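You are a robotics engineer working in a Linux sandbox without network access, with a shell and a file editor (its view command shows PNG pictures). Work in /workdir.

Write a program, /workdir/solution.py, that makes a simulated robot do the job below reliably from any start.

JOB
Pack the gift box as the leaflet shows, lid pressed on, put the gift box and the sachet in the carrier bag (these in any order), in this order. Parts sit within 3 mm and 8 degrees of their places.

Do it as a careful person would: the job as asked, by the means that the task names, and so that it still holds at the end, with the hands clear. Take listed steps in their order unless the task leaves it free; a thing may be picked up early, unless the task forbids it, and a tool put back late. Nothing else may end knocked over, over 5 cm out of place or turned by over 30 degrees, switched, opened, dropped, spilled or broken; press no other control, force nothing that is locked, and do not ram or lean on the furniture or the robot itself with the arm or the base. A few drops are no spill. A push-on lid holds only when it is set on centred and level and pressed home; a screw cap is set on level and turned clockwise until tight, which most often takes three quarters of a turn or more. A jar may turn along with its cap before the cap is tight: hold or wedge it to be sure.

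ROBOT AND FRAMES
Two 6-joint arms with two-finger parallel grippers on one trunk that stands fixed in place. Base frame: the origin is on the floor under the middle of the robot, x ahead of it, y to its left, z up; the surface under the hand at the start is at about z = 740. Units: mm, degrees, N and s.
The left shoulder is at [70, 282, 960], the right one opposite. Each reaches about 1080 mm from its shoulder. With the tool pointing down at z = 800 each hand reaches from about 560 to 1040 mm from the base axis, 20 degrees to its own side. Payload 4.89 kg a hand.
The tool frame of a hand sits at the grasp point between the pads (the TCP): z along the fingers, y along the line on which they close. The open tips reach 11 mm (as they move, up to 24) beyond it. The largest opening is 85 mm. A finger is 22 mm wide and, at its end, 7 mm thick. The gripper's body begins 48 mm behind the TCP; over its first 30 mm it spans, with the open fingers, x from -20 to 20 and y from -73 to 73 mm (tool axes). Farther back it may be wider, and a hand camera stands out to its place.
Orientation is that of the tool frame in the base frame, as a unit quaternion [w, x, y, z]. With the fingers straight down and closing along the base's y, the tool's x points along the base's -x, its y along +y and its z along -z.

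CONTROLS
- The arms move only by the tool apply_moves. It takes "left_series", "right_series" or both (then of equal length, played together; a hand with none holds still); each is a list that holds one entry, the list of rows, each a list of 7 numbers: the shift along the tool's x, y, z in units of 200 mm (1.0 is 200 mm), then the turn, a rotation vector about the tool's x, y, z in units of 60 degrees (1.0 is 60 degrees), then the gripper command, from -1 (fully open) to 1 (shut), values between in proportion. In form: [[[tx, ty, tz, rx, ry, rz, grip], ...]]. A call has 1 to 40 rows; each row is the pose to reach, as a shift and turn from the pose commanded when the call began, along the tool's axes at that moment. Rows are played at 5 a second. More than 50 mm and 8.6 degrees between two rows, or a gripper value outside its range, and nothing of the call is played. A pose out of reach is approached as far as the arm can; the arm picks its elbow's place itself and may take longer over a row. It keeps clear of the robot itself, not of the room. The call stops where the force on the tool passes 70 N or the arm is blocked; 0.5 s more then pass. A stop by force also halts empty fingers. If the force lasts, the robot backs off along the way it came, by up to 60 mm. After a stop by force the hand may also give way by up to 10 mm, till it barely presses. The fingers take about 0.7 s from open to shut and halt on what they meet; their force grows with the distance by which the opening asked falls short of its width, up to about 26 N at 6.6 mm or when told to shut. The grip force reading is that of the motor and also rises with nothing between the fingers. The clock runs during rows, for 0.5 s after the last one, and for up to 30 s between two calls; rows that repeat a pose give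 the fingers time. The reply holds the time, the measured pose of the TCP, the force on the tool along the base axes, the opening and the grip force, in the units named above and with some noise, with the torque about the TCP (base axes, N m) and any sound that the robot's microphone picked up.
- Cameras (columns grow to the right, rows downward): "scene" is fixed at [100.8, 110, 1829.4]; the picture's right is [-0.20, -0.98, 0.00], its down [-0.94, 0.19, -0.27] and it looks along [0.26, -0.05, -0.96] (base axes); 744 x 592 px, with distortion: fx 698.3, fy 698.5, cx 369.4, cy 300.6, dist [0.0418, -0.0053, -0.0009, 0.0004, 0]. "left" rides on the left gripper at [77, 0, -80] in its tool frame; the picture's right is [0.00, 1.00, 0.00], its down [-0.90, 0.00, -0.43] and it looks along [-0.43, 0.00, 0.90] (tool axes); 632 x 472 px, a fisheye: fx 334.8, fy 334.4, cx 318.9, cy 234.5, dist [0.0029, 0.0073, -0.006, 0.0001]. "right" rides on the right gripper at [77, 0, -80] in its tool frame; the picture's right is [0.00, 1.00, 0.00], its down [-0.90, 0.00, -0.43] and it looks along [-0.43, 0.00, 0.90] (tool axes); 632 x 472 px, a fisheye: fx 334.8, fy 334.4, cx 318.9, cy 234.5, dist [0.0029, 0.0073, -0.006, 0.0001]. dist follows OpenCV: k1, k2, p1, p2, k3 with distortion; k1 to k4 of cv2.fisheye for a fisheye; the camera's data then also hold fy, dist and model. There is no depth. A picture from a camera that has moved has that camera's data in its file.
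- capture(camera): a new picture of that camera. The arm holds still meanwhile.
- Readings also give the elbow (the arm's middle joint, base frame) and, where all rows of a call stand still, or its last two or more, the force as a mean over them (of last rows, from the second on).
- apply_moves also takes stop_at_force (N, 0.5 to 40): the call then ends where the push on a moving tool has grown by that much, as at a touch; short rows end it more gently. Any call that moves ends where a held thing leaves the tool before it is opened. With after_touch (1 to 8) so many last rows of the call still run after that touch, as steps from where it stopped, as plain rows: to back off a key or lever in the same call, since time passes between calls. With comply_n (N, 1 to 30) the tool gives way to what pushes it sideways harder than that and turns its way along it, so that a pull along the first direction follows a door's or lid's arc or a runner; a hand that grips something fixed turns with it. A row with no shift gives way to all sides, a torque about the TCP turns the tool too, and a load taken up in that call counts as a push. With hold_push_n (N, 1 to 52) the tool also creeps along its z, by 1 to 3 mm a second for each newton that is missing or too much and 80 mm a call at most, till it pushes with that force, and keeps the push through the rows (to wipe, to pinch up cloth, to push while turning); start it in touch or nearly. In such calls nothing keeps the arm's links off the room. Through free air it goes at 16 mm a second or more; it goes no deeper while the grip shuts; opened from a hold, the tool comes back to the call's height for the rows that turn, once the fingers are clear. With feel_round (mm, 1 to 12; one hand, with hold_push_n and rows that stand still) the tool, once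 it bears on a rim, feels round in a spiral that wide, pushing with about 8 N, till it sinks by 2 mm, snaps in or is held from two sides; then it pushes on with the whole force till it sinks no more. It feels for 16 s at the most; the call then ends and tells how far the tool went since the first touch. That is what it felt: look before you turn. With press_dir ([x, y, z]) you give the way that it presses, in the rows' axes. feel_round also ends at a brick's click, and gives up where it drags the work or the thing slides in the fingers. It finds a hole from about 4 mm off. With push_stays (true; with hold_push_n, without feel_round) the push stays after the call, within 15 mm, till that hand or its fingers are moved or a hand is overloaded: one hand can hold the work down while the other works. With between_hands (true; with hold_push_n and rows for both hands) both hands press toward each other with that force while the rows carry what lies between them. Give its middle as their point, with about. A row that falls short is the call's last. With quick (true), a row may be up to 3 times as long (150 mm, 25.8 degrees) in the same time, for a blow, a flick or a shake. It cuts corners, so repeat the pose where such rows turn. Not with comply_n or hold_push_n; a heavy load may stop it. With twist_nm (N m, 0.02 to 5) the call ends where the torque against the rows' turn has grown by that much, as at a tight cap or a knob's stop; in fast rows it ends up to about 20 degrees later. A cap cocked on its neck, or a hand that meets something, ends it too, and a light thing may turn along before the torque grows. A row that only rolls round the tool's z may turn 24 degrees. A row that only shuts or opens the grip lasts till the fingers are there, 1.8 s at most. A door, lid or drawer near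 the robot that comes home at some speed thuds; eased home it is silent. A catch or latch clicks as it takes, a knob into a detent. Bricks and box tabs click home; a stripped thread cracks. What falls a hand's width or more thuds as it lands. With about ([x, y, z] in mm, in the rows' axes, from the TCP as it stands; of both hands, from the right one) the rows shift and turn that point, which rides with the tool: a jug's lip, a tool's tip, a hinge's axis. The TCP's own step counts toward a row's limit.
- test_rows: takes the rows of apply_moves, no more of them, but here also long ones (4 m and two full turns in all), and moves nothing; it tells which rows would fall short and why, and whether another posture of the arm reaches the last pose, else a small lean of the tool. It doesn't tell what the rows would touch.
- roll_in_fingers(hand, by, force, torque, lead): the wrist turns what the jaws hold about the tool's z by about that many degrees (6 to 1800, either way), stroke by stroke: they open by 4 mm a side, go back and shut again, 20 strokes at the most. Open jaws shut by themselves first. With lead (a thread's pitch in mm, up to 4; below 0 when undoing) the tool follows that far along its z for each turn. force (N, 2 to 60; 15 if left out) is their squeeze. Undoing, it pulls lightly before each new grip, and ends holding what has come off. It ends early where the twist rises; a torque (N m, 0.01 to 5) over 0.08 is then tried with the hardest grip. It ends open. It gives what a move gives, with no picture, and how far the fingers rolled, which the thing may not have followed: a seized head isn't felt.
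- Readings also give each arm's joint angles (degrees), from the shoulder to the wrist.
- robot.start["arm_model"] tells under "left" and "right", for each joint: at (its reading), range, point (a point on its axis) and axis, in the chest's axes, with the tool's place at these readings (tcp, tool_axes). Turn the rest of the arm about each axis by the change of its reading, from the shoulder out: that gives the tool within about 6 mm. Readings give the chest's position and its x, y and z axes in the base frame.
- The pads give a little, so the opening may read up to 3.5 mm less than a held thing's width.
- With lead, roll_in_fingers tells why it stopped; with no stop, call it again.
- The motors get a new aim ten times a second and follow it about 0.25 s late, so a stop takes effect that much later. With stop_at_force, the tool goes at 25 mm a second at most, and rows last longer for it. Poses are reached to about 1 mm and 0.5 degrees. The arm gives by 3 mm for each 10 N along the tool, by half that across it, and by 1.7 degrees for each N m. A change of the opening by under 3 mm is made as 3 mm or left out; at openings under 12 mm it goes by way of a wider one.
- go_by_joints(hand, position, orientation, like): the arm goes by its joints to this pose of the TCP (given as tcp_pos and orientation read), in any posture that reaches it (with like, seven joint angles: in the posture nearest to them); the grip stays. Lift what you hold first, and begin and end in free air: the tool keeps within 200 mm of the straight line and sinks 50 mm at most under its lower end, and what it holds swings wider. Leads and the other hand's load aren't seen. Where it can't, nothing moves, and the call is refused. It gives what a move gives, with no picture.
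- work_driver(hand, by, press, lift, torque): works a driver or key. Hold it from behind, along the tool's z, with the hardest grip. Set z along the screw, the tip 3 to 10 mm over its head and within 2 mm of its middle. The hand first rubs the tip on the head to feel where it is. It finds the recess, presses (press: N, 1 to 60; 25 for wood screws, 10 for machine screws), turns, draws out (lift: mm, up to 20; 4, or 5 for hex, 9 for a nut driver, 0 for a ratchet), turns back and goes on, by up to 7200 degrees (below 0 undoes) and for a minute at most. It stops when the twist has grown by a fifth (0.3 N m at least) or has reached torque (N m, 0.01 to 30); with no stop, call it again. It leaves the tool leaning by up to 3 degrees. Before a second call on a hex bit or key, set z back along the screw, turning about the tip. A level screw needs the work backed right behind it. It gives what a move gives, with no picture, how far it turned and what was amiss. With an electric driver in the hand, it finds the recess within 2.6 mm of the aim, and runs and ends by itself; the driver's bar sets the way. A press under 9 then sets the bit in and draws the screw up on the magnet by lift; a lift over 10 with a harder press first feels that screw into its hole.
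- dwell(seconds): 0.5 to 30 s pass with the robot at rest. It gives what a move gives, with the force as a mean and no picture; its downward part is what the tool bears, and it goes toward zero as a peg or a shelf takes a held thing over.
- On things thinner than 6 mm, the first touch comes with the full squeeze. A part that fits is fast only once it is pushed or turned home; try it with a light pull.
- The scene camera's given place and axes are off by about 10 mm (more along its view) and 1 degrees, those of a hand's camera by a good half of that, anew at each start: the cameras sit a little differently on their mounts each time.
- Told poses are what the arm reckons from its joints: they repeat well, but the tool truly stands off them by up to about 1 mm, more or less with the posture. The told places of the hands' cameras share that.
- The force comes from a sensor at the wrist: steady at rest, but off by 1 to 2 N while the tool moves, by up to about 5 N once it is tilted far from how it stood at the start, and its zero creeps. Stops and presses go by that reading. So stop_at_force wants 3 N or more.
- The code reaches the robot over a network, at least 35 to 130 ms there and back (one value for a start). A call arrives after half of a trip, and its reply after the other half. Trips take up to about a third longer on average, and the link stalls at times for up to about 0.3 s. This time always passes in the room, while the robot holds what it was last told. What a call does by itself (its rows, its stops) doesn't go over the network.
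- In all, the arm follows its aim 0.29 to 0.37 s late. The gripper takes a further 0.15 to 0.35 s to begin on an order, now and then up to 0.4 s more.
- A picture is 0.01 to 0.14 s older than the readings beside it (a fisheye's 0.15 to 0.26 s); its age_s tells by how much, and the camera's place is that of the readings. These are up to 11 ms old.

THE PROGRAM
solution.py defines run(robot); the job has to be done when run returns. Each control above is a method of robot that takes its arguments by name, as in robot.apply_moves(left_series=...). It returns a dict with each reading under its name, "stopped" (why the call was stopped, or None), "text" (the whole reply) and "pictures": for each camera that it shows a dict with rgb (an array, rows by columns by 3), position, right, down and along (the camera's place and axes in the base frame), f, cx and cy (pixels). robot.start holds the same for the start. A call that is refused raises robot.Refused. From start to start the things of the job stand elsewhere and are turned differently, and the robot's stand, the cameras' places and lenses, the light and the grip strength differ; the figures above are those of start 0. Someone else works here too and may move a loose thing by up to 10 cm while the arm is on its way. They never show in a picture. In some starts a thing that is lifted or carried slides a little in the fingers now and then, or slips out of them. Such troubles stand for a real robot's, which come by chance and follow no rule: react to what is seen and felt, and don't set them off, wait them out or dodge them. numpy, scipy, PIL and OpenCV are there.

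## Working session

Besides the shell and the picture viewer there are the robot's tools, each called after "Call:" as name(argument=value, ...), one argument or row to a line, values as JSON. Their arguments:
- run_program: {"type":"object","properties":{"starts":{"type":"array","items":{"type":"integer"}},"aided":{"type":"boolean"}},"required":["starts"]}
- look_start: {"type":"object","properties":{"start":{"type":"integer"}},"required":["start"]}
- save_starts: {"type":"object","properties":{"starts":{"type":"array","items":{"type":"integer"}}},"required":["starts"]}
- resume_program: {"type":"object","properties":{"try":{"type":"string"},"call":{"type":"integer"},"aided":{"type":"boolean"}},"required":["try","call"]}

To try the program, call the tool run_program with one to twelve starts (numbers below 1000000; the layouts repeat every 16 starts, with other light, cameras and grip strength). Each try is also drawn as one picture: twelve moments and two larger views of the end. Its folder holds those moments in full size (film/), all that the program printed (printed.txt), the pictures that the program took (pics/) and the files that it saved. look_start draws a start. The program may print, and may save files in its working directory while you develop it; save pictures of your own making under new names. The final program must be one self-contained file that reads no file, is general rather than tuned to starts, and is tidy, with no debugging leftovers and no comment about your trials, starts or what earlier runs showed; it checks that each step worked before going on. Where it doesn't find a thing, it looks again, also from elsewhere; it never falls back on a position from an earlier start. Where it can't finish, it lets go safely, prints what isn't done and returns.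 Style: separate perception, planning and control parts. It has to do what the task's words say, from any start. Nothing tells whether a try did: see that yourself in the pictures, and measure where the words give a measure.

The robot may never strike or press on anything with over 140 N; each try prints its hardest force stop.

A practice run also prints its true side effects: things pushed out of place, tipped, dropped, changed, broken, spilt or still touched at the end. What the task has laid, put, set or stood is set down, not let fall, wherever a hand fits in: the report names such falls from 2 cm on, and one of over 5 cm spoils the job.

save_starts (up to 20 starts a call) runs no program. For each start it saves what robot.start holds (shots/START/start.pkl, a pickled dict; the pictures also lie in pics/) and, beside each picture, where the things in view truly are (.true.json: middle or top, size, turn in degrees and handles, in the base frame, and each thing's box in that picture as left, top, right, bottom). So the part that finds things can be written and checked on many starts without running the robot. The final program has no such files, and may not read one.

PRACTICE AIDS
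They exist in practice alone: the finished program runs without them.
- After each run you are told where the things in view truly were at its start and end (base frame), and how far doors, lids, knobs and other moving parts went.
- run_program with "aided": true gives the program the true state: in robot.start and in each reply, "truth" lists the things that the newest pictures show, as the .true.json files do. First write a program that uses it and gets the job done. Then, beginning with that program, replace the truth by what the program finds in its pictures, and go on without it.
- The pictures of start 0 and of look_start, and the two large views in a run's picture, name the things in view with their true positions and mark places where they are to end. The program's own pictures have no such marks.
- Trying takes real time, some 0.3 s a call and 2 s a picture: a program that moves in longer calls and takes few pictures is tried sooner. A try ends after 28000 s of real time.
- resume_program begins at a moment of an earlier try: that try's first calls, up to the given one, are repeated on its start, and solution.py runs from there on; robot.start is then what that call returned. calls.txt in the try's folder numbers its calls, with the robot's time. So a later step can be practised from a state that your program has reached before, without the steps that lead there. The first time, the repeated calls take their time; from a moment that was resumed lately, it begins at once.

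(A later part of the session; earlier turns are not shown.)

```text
truly, at the start (base frame, mm): gift box middle [497.0, 5.0, 755.0], turned 81.0 degrees; black box insert middle [388.0, -39.0, 758.0], turned -93.0 degrees; mini face cream pot middle [334.0, 337.0, 760.0], turned -135.0 degrees; mini clay mask pot middle [518.0, 175.0, 766.0], turned 166.0 degrees; mini night cream pot middle [284.0, 253.0, 766.0], turned -40.0 degrees; pink guest soap middle [536.0, 300.0, 766.0], turned -108.0 degrees; small thank-you tag middle [390.0, 106.0, 766.0], turned -93.0 degrees; gold box lid middle [286.0, -127.0, 767.0], turned -95.0 degrees; carrier bag middle [431.0, -372.0, 802.0]; sachet middle [424.0, 297.0, 794.0], turned 152.0 degrees; lip balm leaflet middle [639.0, 25.0, 1480.0], turned -90.0 degrees
truly, at the end (base frame, mm): gift box middle [497.0, 5.0, 755.0], turned 81.0 degrees; black box insert middle [388.0, -39.0, 758.0], turned -93.0 degrees; mini face cream pot middle [334.0, 337.0, 760.0], turned -135.0 degrees; mini clay mask pot middle [518.0, 175.0, 766.0], turned 166.0 degrees; mini night cream pot middle [284.0, 253.0, 766.0], turned -40.0 degrees; pink guest soap middle [536.0, 300.0, 766.0], turned -108.0 degrees; small thank-you tag middle [390.0, 106.0, 766.0], turned -93.0 degrees; gold box lid middle [286.0, -127.0, 767.0], turned -95.0 degrees; carrier bag middle [431.0, -372.0, 802.0]; sachet middle [424.0, 297.0, 794.0], turned 152.0 degrees; gift kit board middle [397.0, 50.0, 751.0], turned -93.0 degrees; gift box leaflet middle [675.0, -148.0, 873.0], turned -90.0 degrees
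truly, parts that move: white carton right bottom flap turns from 90 (shut) to 0 (open) degrees: -0 at the start, -0 to -0 on the way, -0 at the end; white carton back bottom flap turns from 90 (shut) to 0 (open) degrees: 0 at the start, 0 to 0 on the way, 0 at the end; white carton right wall turns from 90 (shut) to 0 (open) degrees: 2 at the start, 2 to 2 on the way, 2 at the end; white carton back wall turns from 90 (shut) to 0 (open) degrees: 178 at the start, 178 to 178 on the way, 178 at the end
Traceback (most recent call last):
  File "solution.py", line 2502, in run
    try: _run(_Spy(robot))
         ~~~~^^^^^^^^^^^^^
  File "solution.py", line 2457, in run
    Job(robot).run()
    ~~~~~~~~~~~~~~^^
  File "solution.py", line 2090, in run
    step()
    ~~~~^^
  File "solution.py", line 2132, in survey
    self.find_leaflet()
    ~~~~~~~~~~~~~~~~~^^
  File "solution.py", line 2175, in find_leaflet
    world.fit_fixture("leaflet", views, starts)
    ~~~~~~~~~~~~~~~~~^^^^^^^^^^^^^^^^^^^^^^^^^^
  File "solution.py", line 1171, in fit_fixture
    fit = max(fits, key=lambda fit: merit(fit, views, shape, blocks))
  File "solution.py", line 1171, in <lambda>
    fit = max(fits, key=lambda fit: merit(fit, views, shape, blocks))
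                                    ~~~~~^^^^^^^^^^^^^^^^^^^^^^^^^^^
  File "solution.py", line 891, in merit
    return fit.support * colour_match(views, shape, fit.T, blocks)
                         ~~~~~~~~~~~~^^^^^^^^^^^^^^^^^^^^^^^^^^^^^
  File "solution.py", line 882, in colour_match
    shares = colour_shares(sample(view.raw, view.pixels(points)[None])[0], view.camera.gain)
                           ~~~~~~^^^^^^^^^^^^^^^^^^^^^^^^^^^^^^^^^^^^^
  File "solution.py", line 562, in sample
    return cv2.remap(image, uv[..., 0], uv[..., 1], cv2.INTER_LINEAR, borderMode=cv2.BORDER_REPLICATE)
           ~~~~~~~~~^^^^^^^^^^^^^^^^^^^^^^^^^^^^^^^^^^^^^^^^^^^^^^^^^^^^^^^^^^^^^^^^^^^^^^^^^^^^^^^^^^
cv2.error: OpenCV(4.12.0) /io/opencv/modules/imgproc/src/imgwarp.cpp:1703: error: (-215:Assertion failed) !_map1.empty() in function 'remap'

start 326: the program crashed; ended at 69 s after 39 calls; force stops 0; side effects: none; picture: runs/040_start326/film.png
truly, at the start (base frame, mm): gift box middle [535.0, 2.0, 755.0], turned -92.0 degrees; black box insert middle [455.0, 5.0, 758.0], turned -92.0 degrees; mini face cream pot middle [325.0, 274.0, 763.0], turned 98.0 degrees; mini clay mask pot middle [340.0, 153.0, 766.0], turned -61.0 degrees; mini night cream pot middle [520.0, 154.0, 766.0], turned -68.0 degrees; pink guest soap middle [397.0, 135.0, 766.0], turned 41.0 degrees; small thank-you tag middle [455.0, 150.0, 766.0], turned -92.0 degrees; gold box lid middle [372.0, 8.0, 767.0], turned -92.0 degrees; carrier bag middle [481.0, -322.0, 802.0]; sachet middle [518.0, 340.0, 794.0], turned -119.0 degrees; lip balm leaflet middle [689.0, 75.0, 1480.0], turned -90.0 degrees; travel set leaflet middle [794.0, 75.0, 1480.0], turned -90.0 degrees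; gift box leaflet middle [724.0, -36.0, 873.0], turned -90.0 degrees
truly, at the end (base frame, mm): gift box middle [535.0, 2.0, 755.0], turned -92.0 degrees; black box insert middle [455.0, 5.0, 758.0], turned -92.0 degrees; mini face cream pot middle [325.0, 274.0, 763.0], turned 98.0 degrees; mini clay mask pot middle [340.0, 153.0, 766.0], turned -61.0 degrees; mini night cream pot middle [520.0, 154.0, 766.0], turned -68.0 degrees; pink guest soap middle [397.0, 135.0, 766.0], turned 41.0 degrees; small thank-you tag middle [455.0, 150.0, 766.0], turned -92.0 degrees; gold box lid middle [372.0, 8.0, 767.0], turned -92.0 degrees; carrier bag middle [481.0, -322.0, 802.0]; sachet middle [518.0, 340.0, 794.0], turned -119.0 degrees; gift kit board middle [463.0, 95.0, 751.0], turned -92.0 degrees; gift box leaflet middle [724.0, -36.0, 873.0], turned -90.0 degrees
truly, parts that move: white carton right bottom flap turns from 90 (shut) to 0 (open) degrees: -0 at the start, -0 to -0 on the way, -0 at the end
Traceback (most recent call last):
  File "solution.py", line 2502, in run
    try: _run(_Spy(robot))
         ~~~~^^^^^^^^^^^^^
  File "solution.py", line 2457, in run
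    Job(robot).run()
    ~~~~~~~~~~~~~~^^
  File "solution.py", line 2090, in run
    step()
    ~~~~^^
  File "solution.py", line 2132, in survey
    self.find_leaflet()
    ~~~~~~~~~~~~~~~~~^^
  File "solution.py", line 2175, in find_leaflet
    world.fit_fixture("leaflet", views, starts)
    ~~~~~~~~~~~~~~~~~^^^^^^^^^^^^^^^^^^^^^^^^^^
  File "solution.py", line 1171, in fit_fixture
    fit = max(fits, key=lambda fit: merit(fit, views, shape, blocks))
  File "solution.py", line 1171, in <lambda>
    fit = max(fits, key=lambda fit: merit(fit, views, shape, blocks))
                                    ~~~~~^^^^^^^^^^^^^^^^^^^^^^^^^^^
  File "solution.py", line 891, in merit
    return fit.support * colour_match(views, shape, fit.T, blocks)
                         ~~~~~~~~~~~~^^^^^^^^^^^^^^^^^^^^^^^^^^^^^
  File "solution.py", line 882, in colour_match
    shares = colour_shares(sample(view.raw, view.pixels(points)[None])[0], view.camera.gain)
                           ~~~~~~^^^^^^^^^^^^^^^^^^^^^^^^^^^^^^^^^^^^^
  File "solution.py", line 562, in sample
    return cv2.remap(image, uv[..., 0], uv[..., 1], cv2.INTER_LINEAR, borderMode=cv2.BORDER_REPLICATE)
           ~~~~~~~~~^^^^^^^^^^^^^^^^^^^^^^^^^^^^^^^^^^^^^^^^^^^^^^^^^^^^^^^^^^^^^^^^^^^^^^^^^^^^^^^^^^
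cv2.error: OpenCV(4.12.0) /io/opencv/modules/imgproc/src/imgwarp.cpp:1703: error: (-215:Assertion failed) !_map1.empty() in function 'remap'

start 327: the program crashed; ended at 65 s after 39 calls; force stops 0; side effects: none; picture: runs/040_start327/film.png
truly, at the start (base frame, mm): gift box middle [533.0, 9.0, 755.0], turned 95.0 degrees; black box insert middle [465.0, -40.0, 758.0], turned -88.0 degrees; mini face cream pot middle [457.0, 285.0, 766.0], turned -119.0 degrees; mini clay mask pot middle [316.0, 257.0, 763.0], turned -148.0 degrees; mini night cream pot middle [385.0, 323.0, 763.0], turned 9.0 degrees; pink guest soap middle [350.0, 193.0, 766.0], turned -149.0 degrees; small thank-you tag middle [455.0, 104.0, 766.0], turned -88.0 degrees; gold box lid middle [365.0, -77.0, 767.0], turned 110.0 degrees; carrier bag middle [481.0, -372.0, 802.0]; sachet middle [574.0, 310.0, 794.0], turned -175.0 degrees; lip balm leaflet middle [689.0, 25.0, 1480.0], turned -90.0 degrees
truly, at the end (base frame, mm): gift box middle [533.0, 9.0, 755.0], turned 95.0 degrees; black box insert middle [465.0, -40.0, 758.0], turned -88.0 degrees; mini face cream pot middle [457.0, 285.0, 766.0], turned -119.0 degrees; mini clay mask pot middle [316.0, 257.0, 763.0], turned -148.0 degrees; mini night cream pot middle [385.0, 323.0, 763.0], turned 9.0 degrees; pink guest soap middle [350.0, 193.0, 766.0], turned -149.0 degrees; small thank-you tag middle [455.0, 104.0, 766.0], turned -88.0 degrees; gold box lid middle [365.0, -77.0, 767.0], turned 110.0 degrees; carrier bag middle [481.0, -372.0, 802.0]; sachet middle [574.0, 310.0, 794.0], turned -175.0 degrees; gift kit board middle [467.0, 50.0, 751.0], turned -88.0 degrees; gift box leaflet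 middle [723.0, -54.0, 873.0], turned -91.0 degrees
truly, parts that move: white carton right bottom flap turns from 90 (shut) to 0 (open) degrees: -0 at the start, -0 to -0 on the way, -0 at the end; white carton back bottom flap turns from 90 (shut) to 0 (open) degrees: 0 at the start, 0 to 0 on the way, 0 at the end; white carton right wall turns from 90 (shut) to 0 (open) degrees: 2 at the start, 2 to 2 on the way, 2 at the end
Traceback (most recent call last):
  File "solution.py", line 2502, in run
    try: _run(_Spy(robot))
         ~~~~^^^^^^^^^^^^^
  File "solution.py", line 2457, in run
    Job(robot).run()
    ~~~~~~~~~~~~~~^^
  File "solution.py", line 2090, in run
    step()
    ~~~~^^
  File "solution.py", line 2132, in survey
    self.find_leaflet()
    ~~~~~~~~~~~~~~~~~^^
  File "solution.py", line 2175, in find_leaflet
    world.fit_fixture("leaflet", views, starts)
    ~~~~~~~~~~~~~~~~~^^^^^^^^^^^^^^^^^^^^^^^^^^
  File "solution.py", line 1171, in fit_fixture
    fit = max(fits, key=lambda fit: merit(fit, views, shape, blocks))
  File "solution.py", line 1171, in <lambda>
    fit = max(fits, key=lambda fit: merit(fit, views, shape, blocks))
                                    ~~~~~^^^^^^^^^^^^^^^^^^^^^^^^^^^
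  File "solution.py", line 891, in merit
    return fit.support * colour_match(views, shape, fit.T, blocks)
                         ~~~~~~~~~~~~^^^^^^^^^^^^^^^^^^^^^^^^^^^^^
  File "solution.py", line 882, in colour_match
    shares = colour_shares(sample(view.raw, view.pixels(points)[None])[0], view.camera.gain)
                           ~~~~~~^^^^^^^^^^^^^^^^^^^^^^^^^^^^^^^^^^^^^
  File "solution.py", line 562, in sample
    return cv2.remap(image, uv[..., 0], uv[..., 1], cv2.INTER_LINEAR, borderMode=cv2.BORDER_REPLICATE)
           ~~~~~~~~~^^^^^^^^^^^^^^^^^^^^^^^^^^^^^^^^^^^^^^^^^^^^^^^^^^^^^^^^^^^^^^^^^^^^^^^^^^^^^^^^^^
cv2.error: OpenCV(4.12.0) /io/opencv/modules/imgproc/src/imgwarp.cpp:1703: error: (-215:Assertion failed) !_map1.empty() in function 'remap'

start 328: the program crashed; ended at 68 s after 39 calls; force stops 0; side effects: none; picture: runs/040_start328/film.png
truly, at the start (base frame, mm): gift box middle [547.0, 95.0, 755.0], turned 94.0 degrees; black box insert middle [464.0, 61.0, 758.0], turned 90.0 degrees; mini face cream pot middle [399.0, 307.0, 766.0], turned 40.0 degrees; mini clay mask pot middle [311.0, 336.0, 764.0], turned -170.0 degrees; mini night cream pot middle [551.0, 413.0, 763.0], turned -132.0 degrees; pink guest soap middle [580.0, 334.0, 766.0], turned -168.0 degrees; small thank-you tag middle [448.0, 189.0, 766.0], turned -88.0 degrees; gold box lid middle [374.0, 41.0, 767.0], turned -88.0 degrees; carrier bag middle [481.0, -272.0, 802.0]; sachet middle [578.0, 273.0, 794.0], turned -177.0 degrees; lip balm leaflet middle [689.0, 125.0, 1480.0], turned -90.0 degrees
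truly, at the end (base frame, mm): gift box middle [547.0, 95.0, 755.0], turned 94.0 degrees; black box insert middle [464.0, 61.0, 758.0], turned 90.0 degrees; mini face cream pot middle [399.0, 307.0, 766.0], turned 40.0 degrees; mini clay mask pot middle [311.0, 336.0, 764.0], turned -170.0 degrees; mini night cream pot middle [551.0, 413.0, 763.0], turned -132.0 degrees; pink guest soap middle [580.0, 334.0, 766.0], turned -168.0 degrees; small thank-you tag middle [448.0, 189.0, 766.0], turned -88.0 degrees; gold box lid middle [374.0, 41.0, 767.0], turned -88.0 degrees; carrier bag middle [481.0, -272.0, 802.0]; sachet middle [578.0, 273.0, 794.0], turned -177.0 degrees; gift kit board middle [459.0, 134.0, 751.0], turned -88.0 degrees; gift box leaflet middle [717.0, 28.0, 873.0], turned -90.0 degrees
Traceback (most recent call last):
  File "solution.py", line 2502, in run
    try: _run(_Spy(robot))
         ~~~~^^^^^^^^^^^^^
  File "solution.py", line 2457, in run
    Job(robot).run()
    ~~~~~~~~~~~~~~^^
  File "solution.py", line 2090, in run
    step()
    ~~~~^^
  File "solution.py", line 2132, in survey
    self.find_leaflet()
    ~~~~~~~~~~~~~~~~~^^
  File "solution.py", line 2175, in find_leaflet
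    world.fit_fixture("leaflet", views, starts)
    ~~~~~~~~~~~~~~~~~^^^^^^^^^^^^^^^^^^^^^^^^^^
  File "solution.py", line 1171, in fit_fixture
    fit = max(fits, key=lambda fit: merit(fit, views, shape, blocks))
  File "solution.py", line 1171, in <lambda>
    fit = max(fits, key=lambda fit: merit(fit, views, shape, blocks))
                                    ~~~~~^^^^^^^^^^^^^^^^^^^^^^^^^^^
  File "solution.py", line 891, in merit
    return fit.support * colour_match(views, shape, fit.T, blocks)
                         ~~~~~~~~~~~~^^^^^^^^^^^^^^^^^^^^^^^^^^^^^
  File "solution.py", line 882, in colour_match
    shares = colour_shares(sample(view.raw, view.pixels(points)[None])[0], view.camera.gain)
                           ~~~~~~^^^^^^^^^^^^^^^^^^^^^^^^^^^^^^^^^^^^^
  File "solution.py", line 562, in sample
    return cv2.remap(image, uv[..., 0], uv[..., 1], cv2.INTER_LINEAR, borderMode=cv2.BORDER_REPLICATE)
           ~~~~~~~~~^^^^^^^^^^^^^^^^^^^^^^^^^^^^^^^^^^^^^^^^^^^^^^^^^^^^^^^^^^^^^^^^^^^^^^^^^^^^^^^^^^
cv2.error: OpenCV(4.12.0) /io/opencv/modules/imgproc/src/imgwarp.cpp:1703: error: (-215:Assertion failed) !_map1.empty() in function 'remap'

start 329: the program crashed; ended at 92 s after 39 calls; force stops 0; side effects: none; picture: runs/040_start329/film.png
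truly, at the start (base frame, mm): gift box middle [400.0, 122.0, 755.0], turned -178.0 degrees; black box insert middle [357.0, -16.0, 758.0], turned -95.0 degrees; mini face cream pot middle [389.0, 284.0, 766.0], turned -162.0 degrees; mini clay mask pot middle [259.0, 146.0, 766.0], turned 116.0 degrees; mini night cream pot middle [512.0, 357.0, 760.0], turned -75.0 degrees; pink guest soap middle [201.0, 301.0, 748.0], turned 85.0 degrees; small thank-you tag middle [350.0, 208.0, 766.0], turned -91.0 degrees; gold box lid middle [248.0, -1.0, 767.0], turned -91.0 degrees; carrier bag middle [381.0, -272.0, 802.0]; sachet middle [414.0, 383.0, 794.0], turned -33.0 degrees; lip balm leaflet middle [589.0, 125.0, 1480.0], turned -90.0 degrees
truly, at the end (base frame, mm): gift box middle [400.0, 122.0, 755.0], turned -178.0 degrees; black box insert middle [357.0, -16.0, 758.0], turned -95.0 degrees; mini face cream pot middle [389.0, 284.0, 766.0], turned -162.0 degrees; mini clay mask pot middle [259.0, 146.0, 766.0], turned 116.0 degrees; mini night cream pot middle [512.0, 357.0, 760.0], turned -75.0 degrees; pink guest soap middle [201.0, 301.0, 748.0], turned 85.0 degrees; small thank-you tag middle [350.0, 208.0, 766.0], turned -91.0 degrees; gold box lid middle [248.0, -1.0, 767.0], turned -91.0 degrees; carrier bag middle [381.0, -272.0, 802.0]; sachet middle [414.0, 383.0, 794.0], turned -33.0 degrees; gift kit board middle [359.0, 153.0, 751.0], turned -91.0 degrees; gift box leaflet middle [619.0, 67.0, 873.0], turned -90.0 degrees
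Traceback (most recent call last):
  File "solution.py", line 2502, in run
    try: _run(_Spy(robot))
         ~~~~^^^^^^^^^^^^^
  File "solution.py", line 2457, in run
    Job(robot).run()
    ~~~~~~~~~~~~~~^^
  File "solution.py", line 2090, in run
    step()
    ~~~~^^
  File "solution.py", line 2132, in survey
    self.find_leaflet()
    ~~~~~~~~~~~~~~~~~^^
  File "solution.py", line 2175, in find_leaflet
    world.fit_fixture("leaflet", views, starts)
    ~~~~~~~~~~~~~~~~~^^^^^^^^^^^^^^^^^^^^^^^^^^
  File "solution.py", line 1171, in fit_fixture
    fit = max(fits, key=lambda fit: merit(fit, views, shape, blocks))
  File "solution.py", line 1171, in <lambda>
    fit = max(fits, key=lambda fit: merit(fit, views, shape, blocks))
                                    ~~~~~^^^^^^^^^^^^^^^^^^^^^^^^^^^
  File "solution.py", line 891, in merit
    return fit.support * colour_match(views, shape, fit.T, blocks)
                         ~~~~~~~~~~~~^^^^^^^^^^^^^^^^^^^^^^^^^^^^^
  File "solution.py", line 882, in colour_match
    shares = colour_shares(sample(view.raw, view.pixels(points)[None])[0], view.camera.gain)
                           ~~~~~~^^^^^^^^^^^^^^^^^^^^^^^^^^^^^^^^^^^^^
  File "solution.py", line 562, in sample
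    return cv2.remap(image, uv[..., 0], uv[..., 1], cv2.INTER_LINEAR, borderMode=cv2.BORDER_REPLICATE)
           ~~~~~~~~~^^^^^^^^^^^^^^^^^^^^^^^^^^^^^^^^^^^^^^^^^^^^^^^^^^^^^^^^^^^^^^^^^^^^^^^^^^^^^^^^^^
cv2.error: OpenCV(4.12.0) /io/opencv/modules/imgproc/src/imgwarp.cpp:1703: error: (-215:Assertion failed) !_map1.empty() in function 'remap'

start 330: the program crashed; ended at 66 s after 39 calls; force stops 0; side effects: none; picture: runs/040_start330/film.png
truly, at the start (base frame, mm): gift box middle [571.0, -15.0, 755.0], turned -90.0 degrees; black box insert middle [450.0, 19.0, 758.0], turned 95.0 degrees; mini face cream pot middle [535.0, 150.0, 766.0], turned 97.0 degrees; mini clay mask pot middle [633.0, 228.0, 757.0], turned -93.0 degrees; mini night cream pot middle [528.0, 377.0, 763.0], turned -163.0 degrees; pink guest soap middle [488.0, 275.0, 766.0], turned 168.0 degrees; small thank-you tag middle [455.0, 156.0, 766.0], turned -91.0 degrees; gold box lid middle [374.0, 13.0, 767.0], turned -91.0 degrees; carrier bag middle [481.0, -322.0, 802.0]; sachet middle [365.0, 388.0, 787.0], turned 178.0 degrees
truly, at the end (base frame, mm): gift box middle [571.0, -15.0, 755.0], turned -90.0 degrees; black box insert middle [450.0, 19.0, 758.0], turned 95.0 degrees; mini face cream pot middle [535.0, 150.0, 766.0], turned 97.0 degrees; mini clay mask pot middle [633.0, 228.0, 757.0], turned -93.0 degrees; mini night cream pot middle [528.0, 377.0, 763.0], turned -163.0 degrees; pink guest soap middle [488.0, 275.0, 766.0], turned 168.0 degrees; small thank-you tag middle [455.0, 156.0, 766.0], turned -91.0 degrees; gold box lid middle [374.0, 13.0, 767.0], turned -91.0 degrees; carrier bag middle [481.0, -322.0, 802.0]; sachet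 middle [365.0, 388.0, 787.0], turned 178.0 degrees; gift kit board middle [464.0, 101.0, 751.0], turned -91.0 degrees; gift box leaflet middle [717.0, -22.0, 873.0], turned -90.0 degrees
truly, parts that move: white carton right bottom flap turns from 90 (shut) to 0 (open) degrees: -0 at the start, -0 to -0 on the way, -0 at the end
Traceback (most recent call last):
  File "solution.py", line 2502, in run
    try: _run(_Spy(robot))
         ~~~~^^^^^^^^^^^^^
  File "solution.py", line 2457, in run
    Job(robot).run()
    ~~~~~~~~~~~~~~^^
  File "solution.py", line 2090, in run
    step()
    ~~~~^^
  File "solution.py", line 2132, in survey
    self.find_leaflet()
    ~~~~~~~~~~~~~~~~~^^
  File "solution.py", line 2175, in find_leaflet
    world.fit_fixture("leaflet", views, starts)
    ~~~~~~~~~~~~~~~~~^^^^^^^^^^^^^^^^^^^^^^^^^^
  File "solution.py", line 1171, in fit_fixture
    fit = max(fits, key=lambda fit: merit(fit, views, shape, blocks))
  File "solution.py", line 1171, in <lambda>
    fit = max(fits, key=lambda fit: merit(fit, views, shape, blocks))
                                    ~~~~~^^^^^^^^^^^^^^^^^^^^^^^^^^^
  File "solution.py", line 891, in merit
    return fit.support * colour_match(views, shape, fit.T, blocks)
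                         ~~~~~~~~~~~~^^^^^^^^^^^^^^^^^^^^^^^^^^^^^
  File "solution.py", line 882, in colour_match
    shares = colour_shares(sample(view.raw, view.pixels(points)[None])[0], view.camera.gain)
                           ~~~~~~^^^^^^^^^^^^^^^^^^^^^^^^^^^^^^^^^^^^^
  File "solution.py", line 562, in sample
    return cv2.remap(image, uv[..., 0], uv[..., 1], cv2.INTER_LINEAR, borderMode=cv2.BORDER_REPLICATE)
           ~~~~~~~~~^^^^^^^^^^^^^^^^^^^^^^^^^^^^^^^^^^^^^^^^^^^^^^^^^^^^^^^^^^^^^^^^^^^^^^^^^^^^^^^^^^
cv2.error: OpenCV(4.12.0) /io/opencv/modules/imgproc/src/imgwarp.cpp:1703: error: (-215:Assertion failed) !_map1.empty() in function 'remap'

start 331: the program crashed; ended at 64 s after 36 calls; force stops 0; side effects: none; picture: runs/040_start331/film.png
truly, at the start (base frame, mm): gift box middle [454.0, -8.0, 755.0], turned -83.0 degrees; black box insert middle [361.0, -32.0, 758.0], turned -90.0 degrees; mini face cream pot middle [345.0, 283.0, 766.0], turned 138.0 degrees; mini clay mask pot middle [235.0, 330.0, 763.0], turned 0.0 degrees; mini night cream pot middle [533.0, 301.0, 757.0], turned -99.0 degrees; pink guest soap middle [218.0, 114.0, 760.0], turned -71.0 degrees; small thank-you tag middle [356.0, 113.0, 766.0], turned -90.0 degrees; gold box lid middle [231.0, -47.0, 766.0], turned 77.0 degrees; carrier bag middle [381.0, -372.0, 802.0]; sachet middle [460.0, 203.0, 794.0], turned 83.0 degrees
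truly, at the end (base frame, mm): gift box middle [454.0, -8.0, 755.0], turned -83.0 degrees; black box insert middle [361.0, -32.0, 758.0], turned -90.0 degrees; mini face cream pot middle [345.0, 283.0, 766.0], turned 138.0 degrees; mini clay mask pot middle [235.0, 330.0, 763.0], turned 0.0 degrees; mini night cream pot middle [533.0, 301.0, 757.0], turned -99.0 degrees; pink guest soap middle [218.0, 114.0, 760.0], turned -71.0 degrees; small thank-you tag middle [356.0, 113.0, 766.0], turned -90.0 degrees; gold box lid middle [231.0, -47.0, 766.0], turned 77.0 degrees; carrier bag middle [381.0, -372.0, 802.0]; sachet middle [460.0, 203.0, 794.0], turned 83.0 degrees; gift kit board middle [366.0, 58.0, 751.0], turned -90.0 degrees; gift box leaflet middle [619.0, -104.0, 873.0], turned -90.0 degrees
truly, parts that move: white carton right bottom flap turns from 90 (shut) to 0 (open) degrees: -0 at the start, -0 to -0 on the way, -0 at the end; white carton right wall turns from 90 (shut) to 0 (open) degrees: 2 at the start, 2 to 2 on the way, 2 at the end; white carton back bottom flap turns from 90 (shut) to 0 (open) degrees: 0 at the start, 0 to 0 on the way, 0 at the end; white carton back wall turns from 90 (shut) to 0 (open) degrees: 178 at the start, 178 to 178 on the way, 178 at the end; white carton right top flap turns from 90 (shut) to 0 (open) degrees: -0 at the start, -0 to -0 on the way, -0 at the end
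Traceback (most recent call last):
  File "solution.py", line 2502, in run
    try: _run(_Spy(robot))
         ~~~~^^^^^^^^^^^^^
  File "solution.py", line 2457, in run
    Job(robot).run()
    ~~~~~~~~~~~~~~^^
  File "solution.py", line 2090, in run
    step()
    ~~~~^^
  File "solution.py", line 2132, in survey
    self.find_leaflet()
    ~~~~~~~~~~~~~~~~~^^
  File "solution.py", line 2175, in find_leaflet
    world.fit_fixture("leaflet", views, starts)
    ~~~~~~~~~~~~~~~~~^^^^^^^^^^^^^^^^^^^^^^^^^^
  File "solution.py", line 1171, in fit_fixture
    fit = max(fits, key=lambda fit: merit(fit, views, shape, blocks))
  File "solution.py", line 1171, in <lambda>
    fit = max(fits, key=lambda fit: merit(fit, views, shape, blocks))
                                    ~~~~~^^^^^^^^^^^^^^^^^^^^^^^^^^^
  File "solution.py", line 891, in merit
    return fit.support * colour_match(views, shape, fit.T, blocks)
                         ~~~~~~~~~~~~^^^^^^^^^^^^^^^^^^^^^^^^^^^^^
  File "solution.py", line 882, in colour_match
    shares = colour_shares(sample(view.raw, view.pixels(points)[None])[0], view.camera.gain)
                           ~~~~~~^^^^^^^^^^^^^^^^^^^^^^^^^^^^^^^^^^^^^
  File "solution.py", line 562, in sample
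    return cv2.remap(image, uv[..., 0], uv[..., 1], cv2.INTER_LINEAR, borderMode=cv2.BORDER_REPLICATE)
           ~~~~~~~~~^^^^^^^^^^^^^^^^^^^^^^^^^^^^^^^^^^^^^^^^^^^^^^^^^^^^^^^^^^^^^^^^^^^^^^^^^^^^^^^^^^
cv2.error: OpenCV(4.12.0) /io/opencv/modules/imgproc/src/imgwarp.cpp:1703: error: (-215:Assertion failed) !_map1.empty() in function 'remap'

start 332: the program crashed; ended at 116 s after 62 calls; force stops 0; side effects: none; picture: runs/040_start332/film.png
truly, at the start (base frame, mm): gift box middle [527.0, -85.0, 755.0], turned -92.0 degrees; black box insert middle [447.0, -82.0, 758.0], turned -92.0 degrees; mini face cream pot middle [319.0, 153.0, 763.0], turned 125.0 degrees; mini clay mask pot middle [514.0, 90.0, 766.0], turned 118.0 degrees; mini night cream pot middle [316.0, 93.0, 763.0], turned 169.0 degrees; pink guest soap middle [472.0, 288.0, 760.0], turned 137.0 degrees; small thank-you tag middle [448.0, 63.0, 766.0], turned -92.0 degrees; gold box lid middle [344.0, -75.0, 767.0], turned -92.0 degrees; carrier bag middle [481.0, -422.0, 802.0]; sachet middle [373.0, 262.0, 794.0], turned 98.0 degrees
truly, at the end (base frame, mm): gift box middle [527.0, -85.0, 755.0], turned -92.0 degrees; black box insert middle [447.0, -82.0, 758.0], turned -92.0 degrees; mini face cream pot middle [319.0, 153.0, 763.0], turned 125.0 degrees; mini clay mask pot middle [514.0, 90.0, 766.0], turned 118.0 degrees; mini night cream pot middle [316.0, 93.0, 763.0], turned 169.0 degrees; pink guest soap middle [472.0, 288.0, 760.0], turned 137.0 degrees; small thank-you tag middle [448.0, 63.0, 766.0], turned -92.0 degrees; gold box lid middle [344.0, -75.0, 767.0], turned -92.0 degrees; carrier bag middle [481.0, -422.0, 802.0]; sachet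 middle [373.0, 262.0, 794.0], turned 98.0 degrees; gift kit board middle [456.0, 8.0, 751.0], turned -92.0 degrees; gift box leaflet middle [717.0, -122.0, 873.0], turned -90.0 degrees
truly, parts that move: white carton right bottom flap turns from 90 (shut) to 0 (open) degrees: -0 at the start, -0 to -0 on the way, -0 at the end; white carton back bottom flap turns from 90 (shut) to 0 (open) degrees: 0 at the start, 0 to 0 on the way, 0 at the end; white carton right wall turns from 90 (shut) to 0 (open) degrees: 2 at the start, 2 to 2 on the way, 2 at the end; white carton back wall turns from 90 (shut) to 0 (open) degrees: 178 at the start, 178 to 178 on the way, 178 at the end
Trying to find the things: the pictures of the box and the insert do not agree.
Traceback (most recent call last):
  File "solution.py", line 2502, in run
    try: _run(_Spy(robot))
         ~~~~^^^^^^^^^^^^^
  File "solution.py", line 2457, in run
    Job(robot).run()
    ~~~~~~~~~~~~~~^^
  File "solution.py", line 2090, in run
    step()
    ~~~~^^
  File "solution.py", line 2132, in survey
    self.find_leaflet()
    ~~~~~~~~~~~~~~~~~^^
  File "solution.py", line 2175, in find_leaflet
    world.fit_fixture("leaflet", views, starts)
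    ~~~~~~~~~~~~~~~~~^^^^^^^^^^^^^^^^^^^^^^^^^^
  File "solution.py", line 1171, in fit_fixture
    fit = max(fits, key=lambda fit: merit(fit, views, shape, blocks))
  File "solution.py", line 1171, in <lambda>
    fit = max(fits, key=lambda fit: merit(fit, views, shape, blocks))
                                    ~~~~~^^^^^^^^^^^^^^^^^^^^^^^^^^^
  File "solution.py", line 891, in merit
    return fit.support * colour_match(views, shape, fit.T, blocks)
                         ~~~~~~~~~~~~^^^^^^^^^^^^^^^^^^^^^^^^^^^^^
  File "solution.py", line 882, in colour_match
    shares = colour_shares(sample(view.raw, view.pixels(points)[None])[0], view.camera.gain)
                           ~~~~~~^^^^^^^^^^^^^^^^^^^^^^^^^^^^^^^^^^^^^
  File "solution.py", line 562, in sample
    return cv2.remap(image, uv[..., 0], uv[..., 1], cv2.INTER_LINEAR, borderMode=cv2.BORDER_REPLICATE)
           ~~~~~~~~~^^^^^^^^^^^^^^^^^^^^^^^^^^^^^^^^^^^^^^^^^^^^^^^^^^^^^^^^^^^^^^^^^^^^^^^^^^^^^^^^^^
cv2.error: OpenCV(4.12.0) /io/opencv/modules/imgproc/src/imgwarp.cpp:1703: error: (-215:Assertion failed) !_map1.empty() in function 'remap'

start 333: the program crashed; ended at 71 s after 36 calls; force stops 0; side effects: none; picture: runs/040_start333/film.png
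truly, at the start (base frame, mm): gift box middle [491.0, -32.0, 755.0], turned -90.0 degrees; black box insert middle [411.0, -32.0, 758.0], turned -90.0 degrees; mini face cream pot middle [270.0, 132.0, 763.0], turned -169.0 degrees; mini clay mask pot middle [417.0, 225.0, 766.0], turned 1.0 degrees; mini night cream pot middle [298.0, 308.0, 766.0], turned -118.0 degrees; pink guest soap middle [459.0, 337.0, 760.0], turned 57.0 degrees; small thank-you tag middle [406.0, 113.0, 766.0], turned -90.0 degrees; gold box lid middle [309.0, -85.0, 767.0], turned -85.0 degrees; carrier bag middle [431.0, -372.0, 802.0]; sachet middle [545.0, 255.0, 794.0], turned -88.0 degrees; lip balm leaflet middle [639.0, 25.0, 1480.0], turned -90.0 degrees
truly, at the end (base frame, mm): gift box middle [491.0, -32.0, 755.0], turned -90.0 degrees; black box insert middle [411.0, -32.0, 758.0], turned -90.0 degrees; mini face cream pot middle [270.0, 132.0, 763.0], turned -169.0 degrees; mini clay mask pot middle [417.0, 225.0, 766.0], turned 1.0 degrees; mini night cream pot middle [298.0, 308.0, 766.0], turned -118.0 degrees; pink guest soap middle [459.0, 337.0, 760.0], turned 57.0 degrees; small thank-you tag middle [406.0, 113.0, 766.0], turned -90.0 degrees; gold box lid middle [309.0, -85.0, 767.0], turned -85.0 degrees; carrier bag middle [431.0, -372.0, 802.0]; sachet middle [545.0, 255.0, 794.0], turned -88.0 degrees; gift kit board middle [416.0, 58.0, 751.0], turned -90.0 degrees; gift box leaflet middle [672.0, -94.0, 873.0], turned -91.0 degrees
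truly, parts that move: white carton right bottom flap turns from 90 (shut) to 0 (open) degrees: -0 at the start, -0 to -0 on the way, -0 at the end; white carton back bottom flap turns from 90 (shut) to 0 (open) degrees: 0 at the start, 0 to 0 on the way, 0 at the end; white carton right wall turns from 90 (shut) to 0 (open) degrees: 2 at the start, 2 to 2 on the way, 2 at the end; white carton back wall turns from 90 (shut) to 0 (open) degrees: 178 at the start, 178 to 178 on the way, 178 at the end
Traceback (most recent call last):
  File "solution.py", line 2502, in run
    try: _run(_Spy(robot))
         ~~~~^^^^^^^^^^^^^
  File "solution.py", line 2457, in run
    Job(robot).run()
    ~~~~~~~~~~~~~~^^
  File "solution.py", line 2090, in run
    step()
    ~~~~^^
  File "solution.py", line 2132, in survey
    self.find_leaflet()
    ~~~~~~~~~~~~~~~~~^^
  File "solution.py", line 2175, in find_leaflet
    world.fit_fixture("leaflet", views, starts)
    ~~~~~~~~~~~~~~~~~^^^^^^^^^^^^^^^^^^^^^^^^^^
  File "solution.py", line 1171, in fit_fixture
    fit = max(fits, key=lambda fit: merit(fit, views, shape, blocks))
  File "solution.py", line 1171, in <lambda>
    fit = max(fits, key=lambda fit: merit(fit, views, shape, blocks))
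                                    ~~~~~^^^^^^^^^^^^^^^^^^^^^^^^^^^
  File "solution.py", line 891, in merit
    return fit.support * colour_match(views, shape, fit.T, blocks)
                         ~~~~~~~~~~~~^^^^^^^^^^^^^^^^^^^^^^^^^^^^^
  File "solution.py", line 882, in colour_match
    shares = colour_shares(sample(view.raw, view.pixels(points)[None])[0], view.camera.gain)
                           ~~~~~~^^^^^^^^^^^^^^^^^^^^^^^^^^^^^^^^^^^^^
  File "solution.py", line 562, in sample
    return cv2.remap(image, uv[..., 0], uv[..., 1], cv2.INTER_LINEAR, borderMode=cv2.BORDER_REPLICATE)
           ~~~~~~~~~^^^^^^^^^^^^^^^^^^^^^^^^^^^^^^^^^^^^^^^^^^^^^^^^^^^^^^^^^^^^^^^^^^^^^^^^^^^^^^^^^^
cv2.error: OpenCV(4.12.0) /io/opencv/modules/imgproc/src/imgwarp.cpp:1703: error: (-215:Assertion failed) !_map1.empty() in function 'remap'
```

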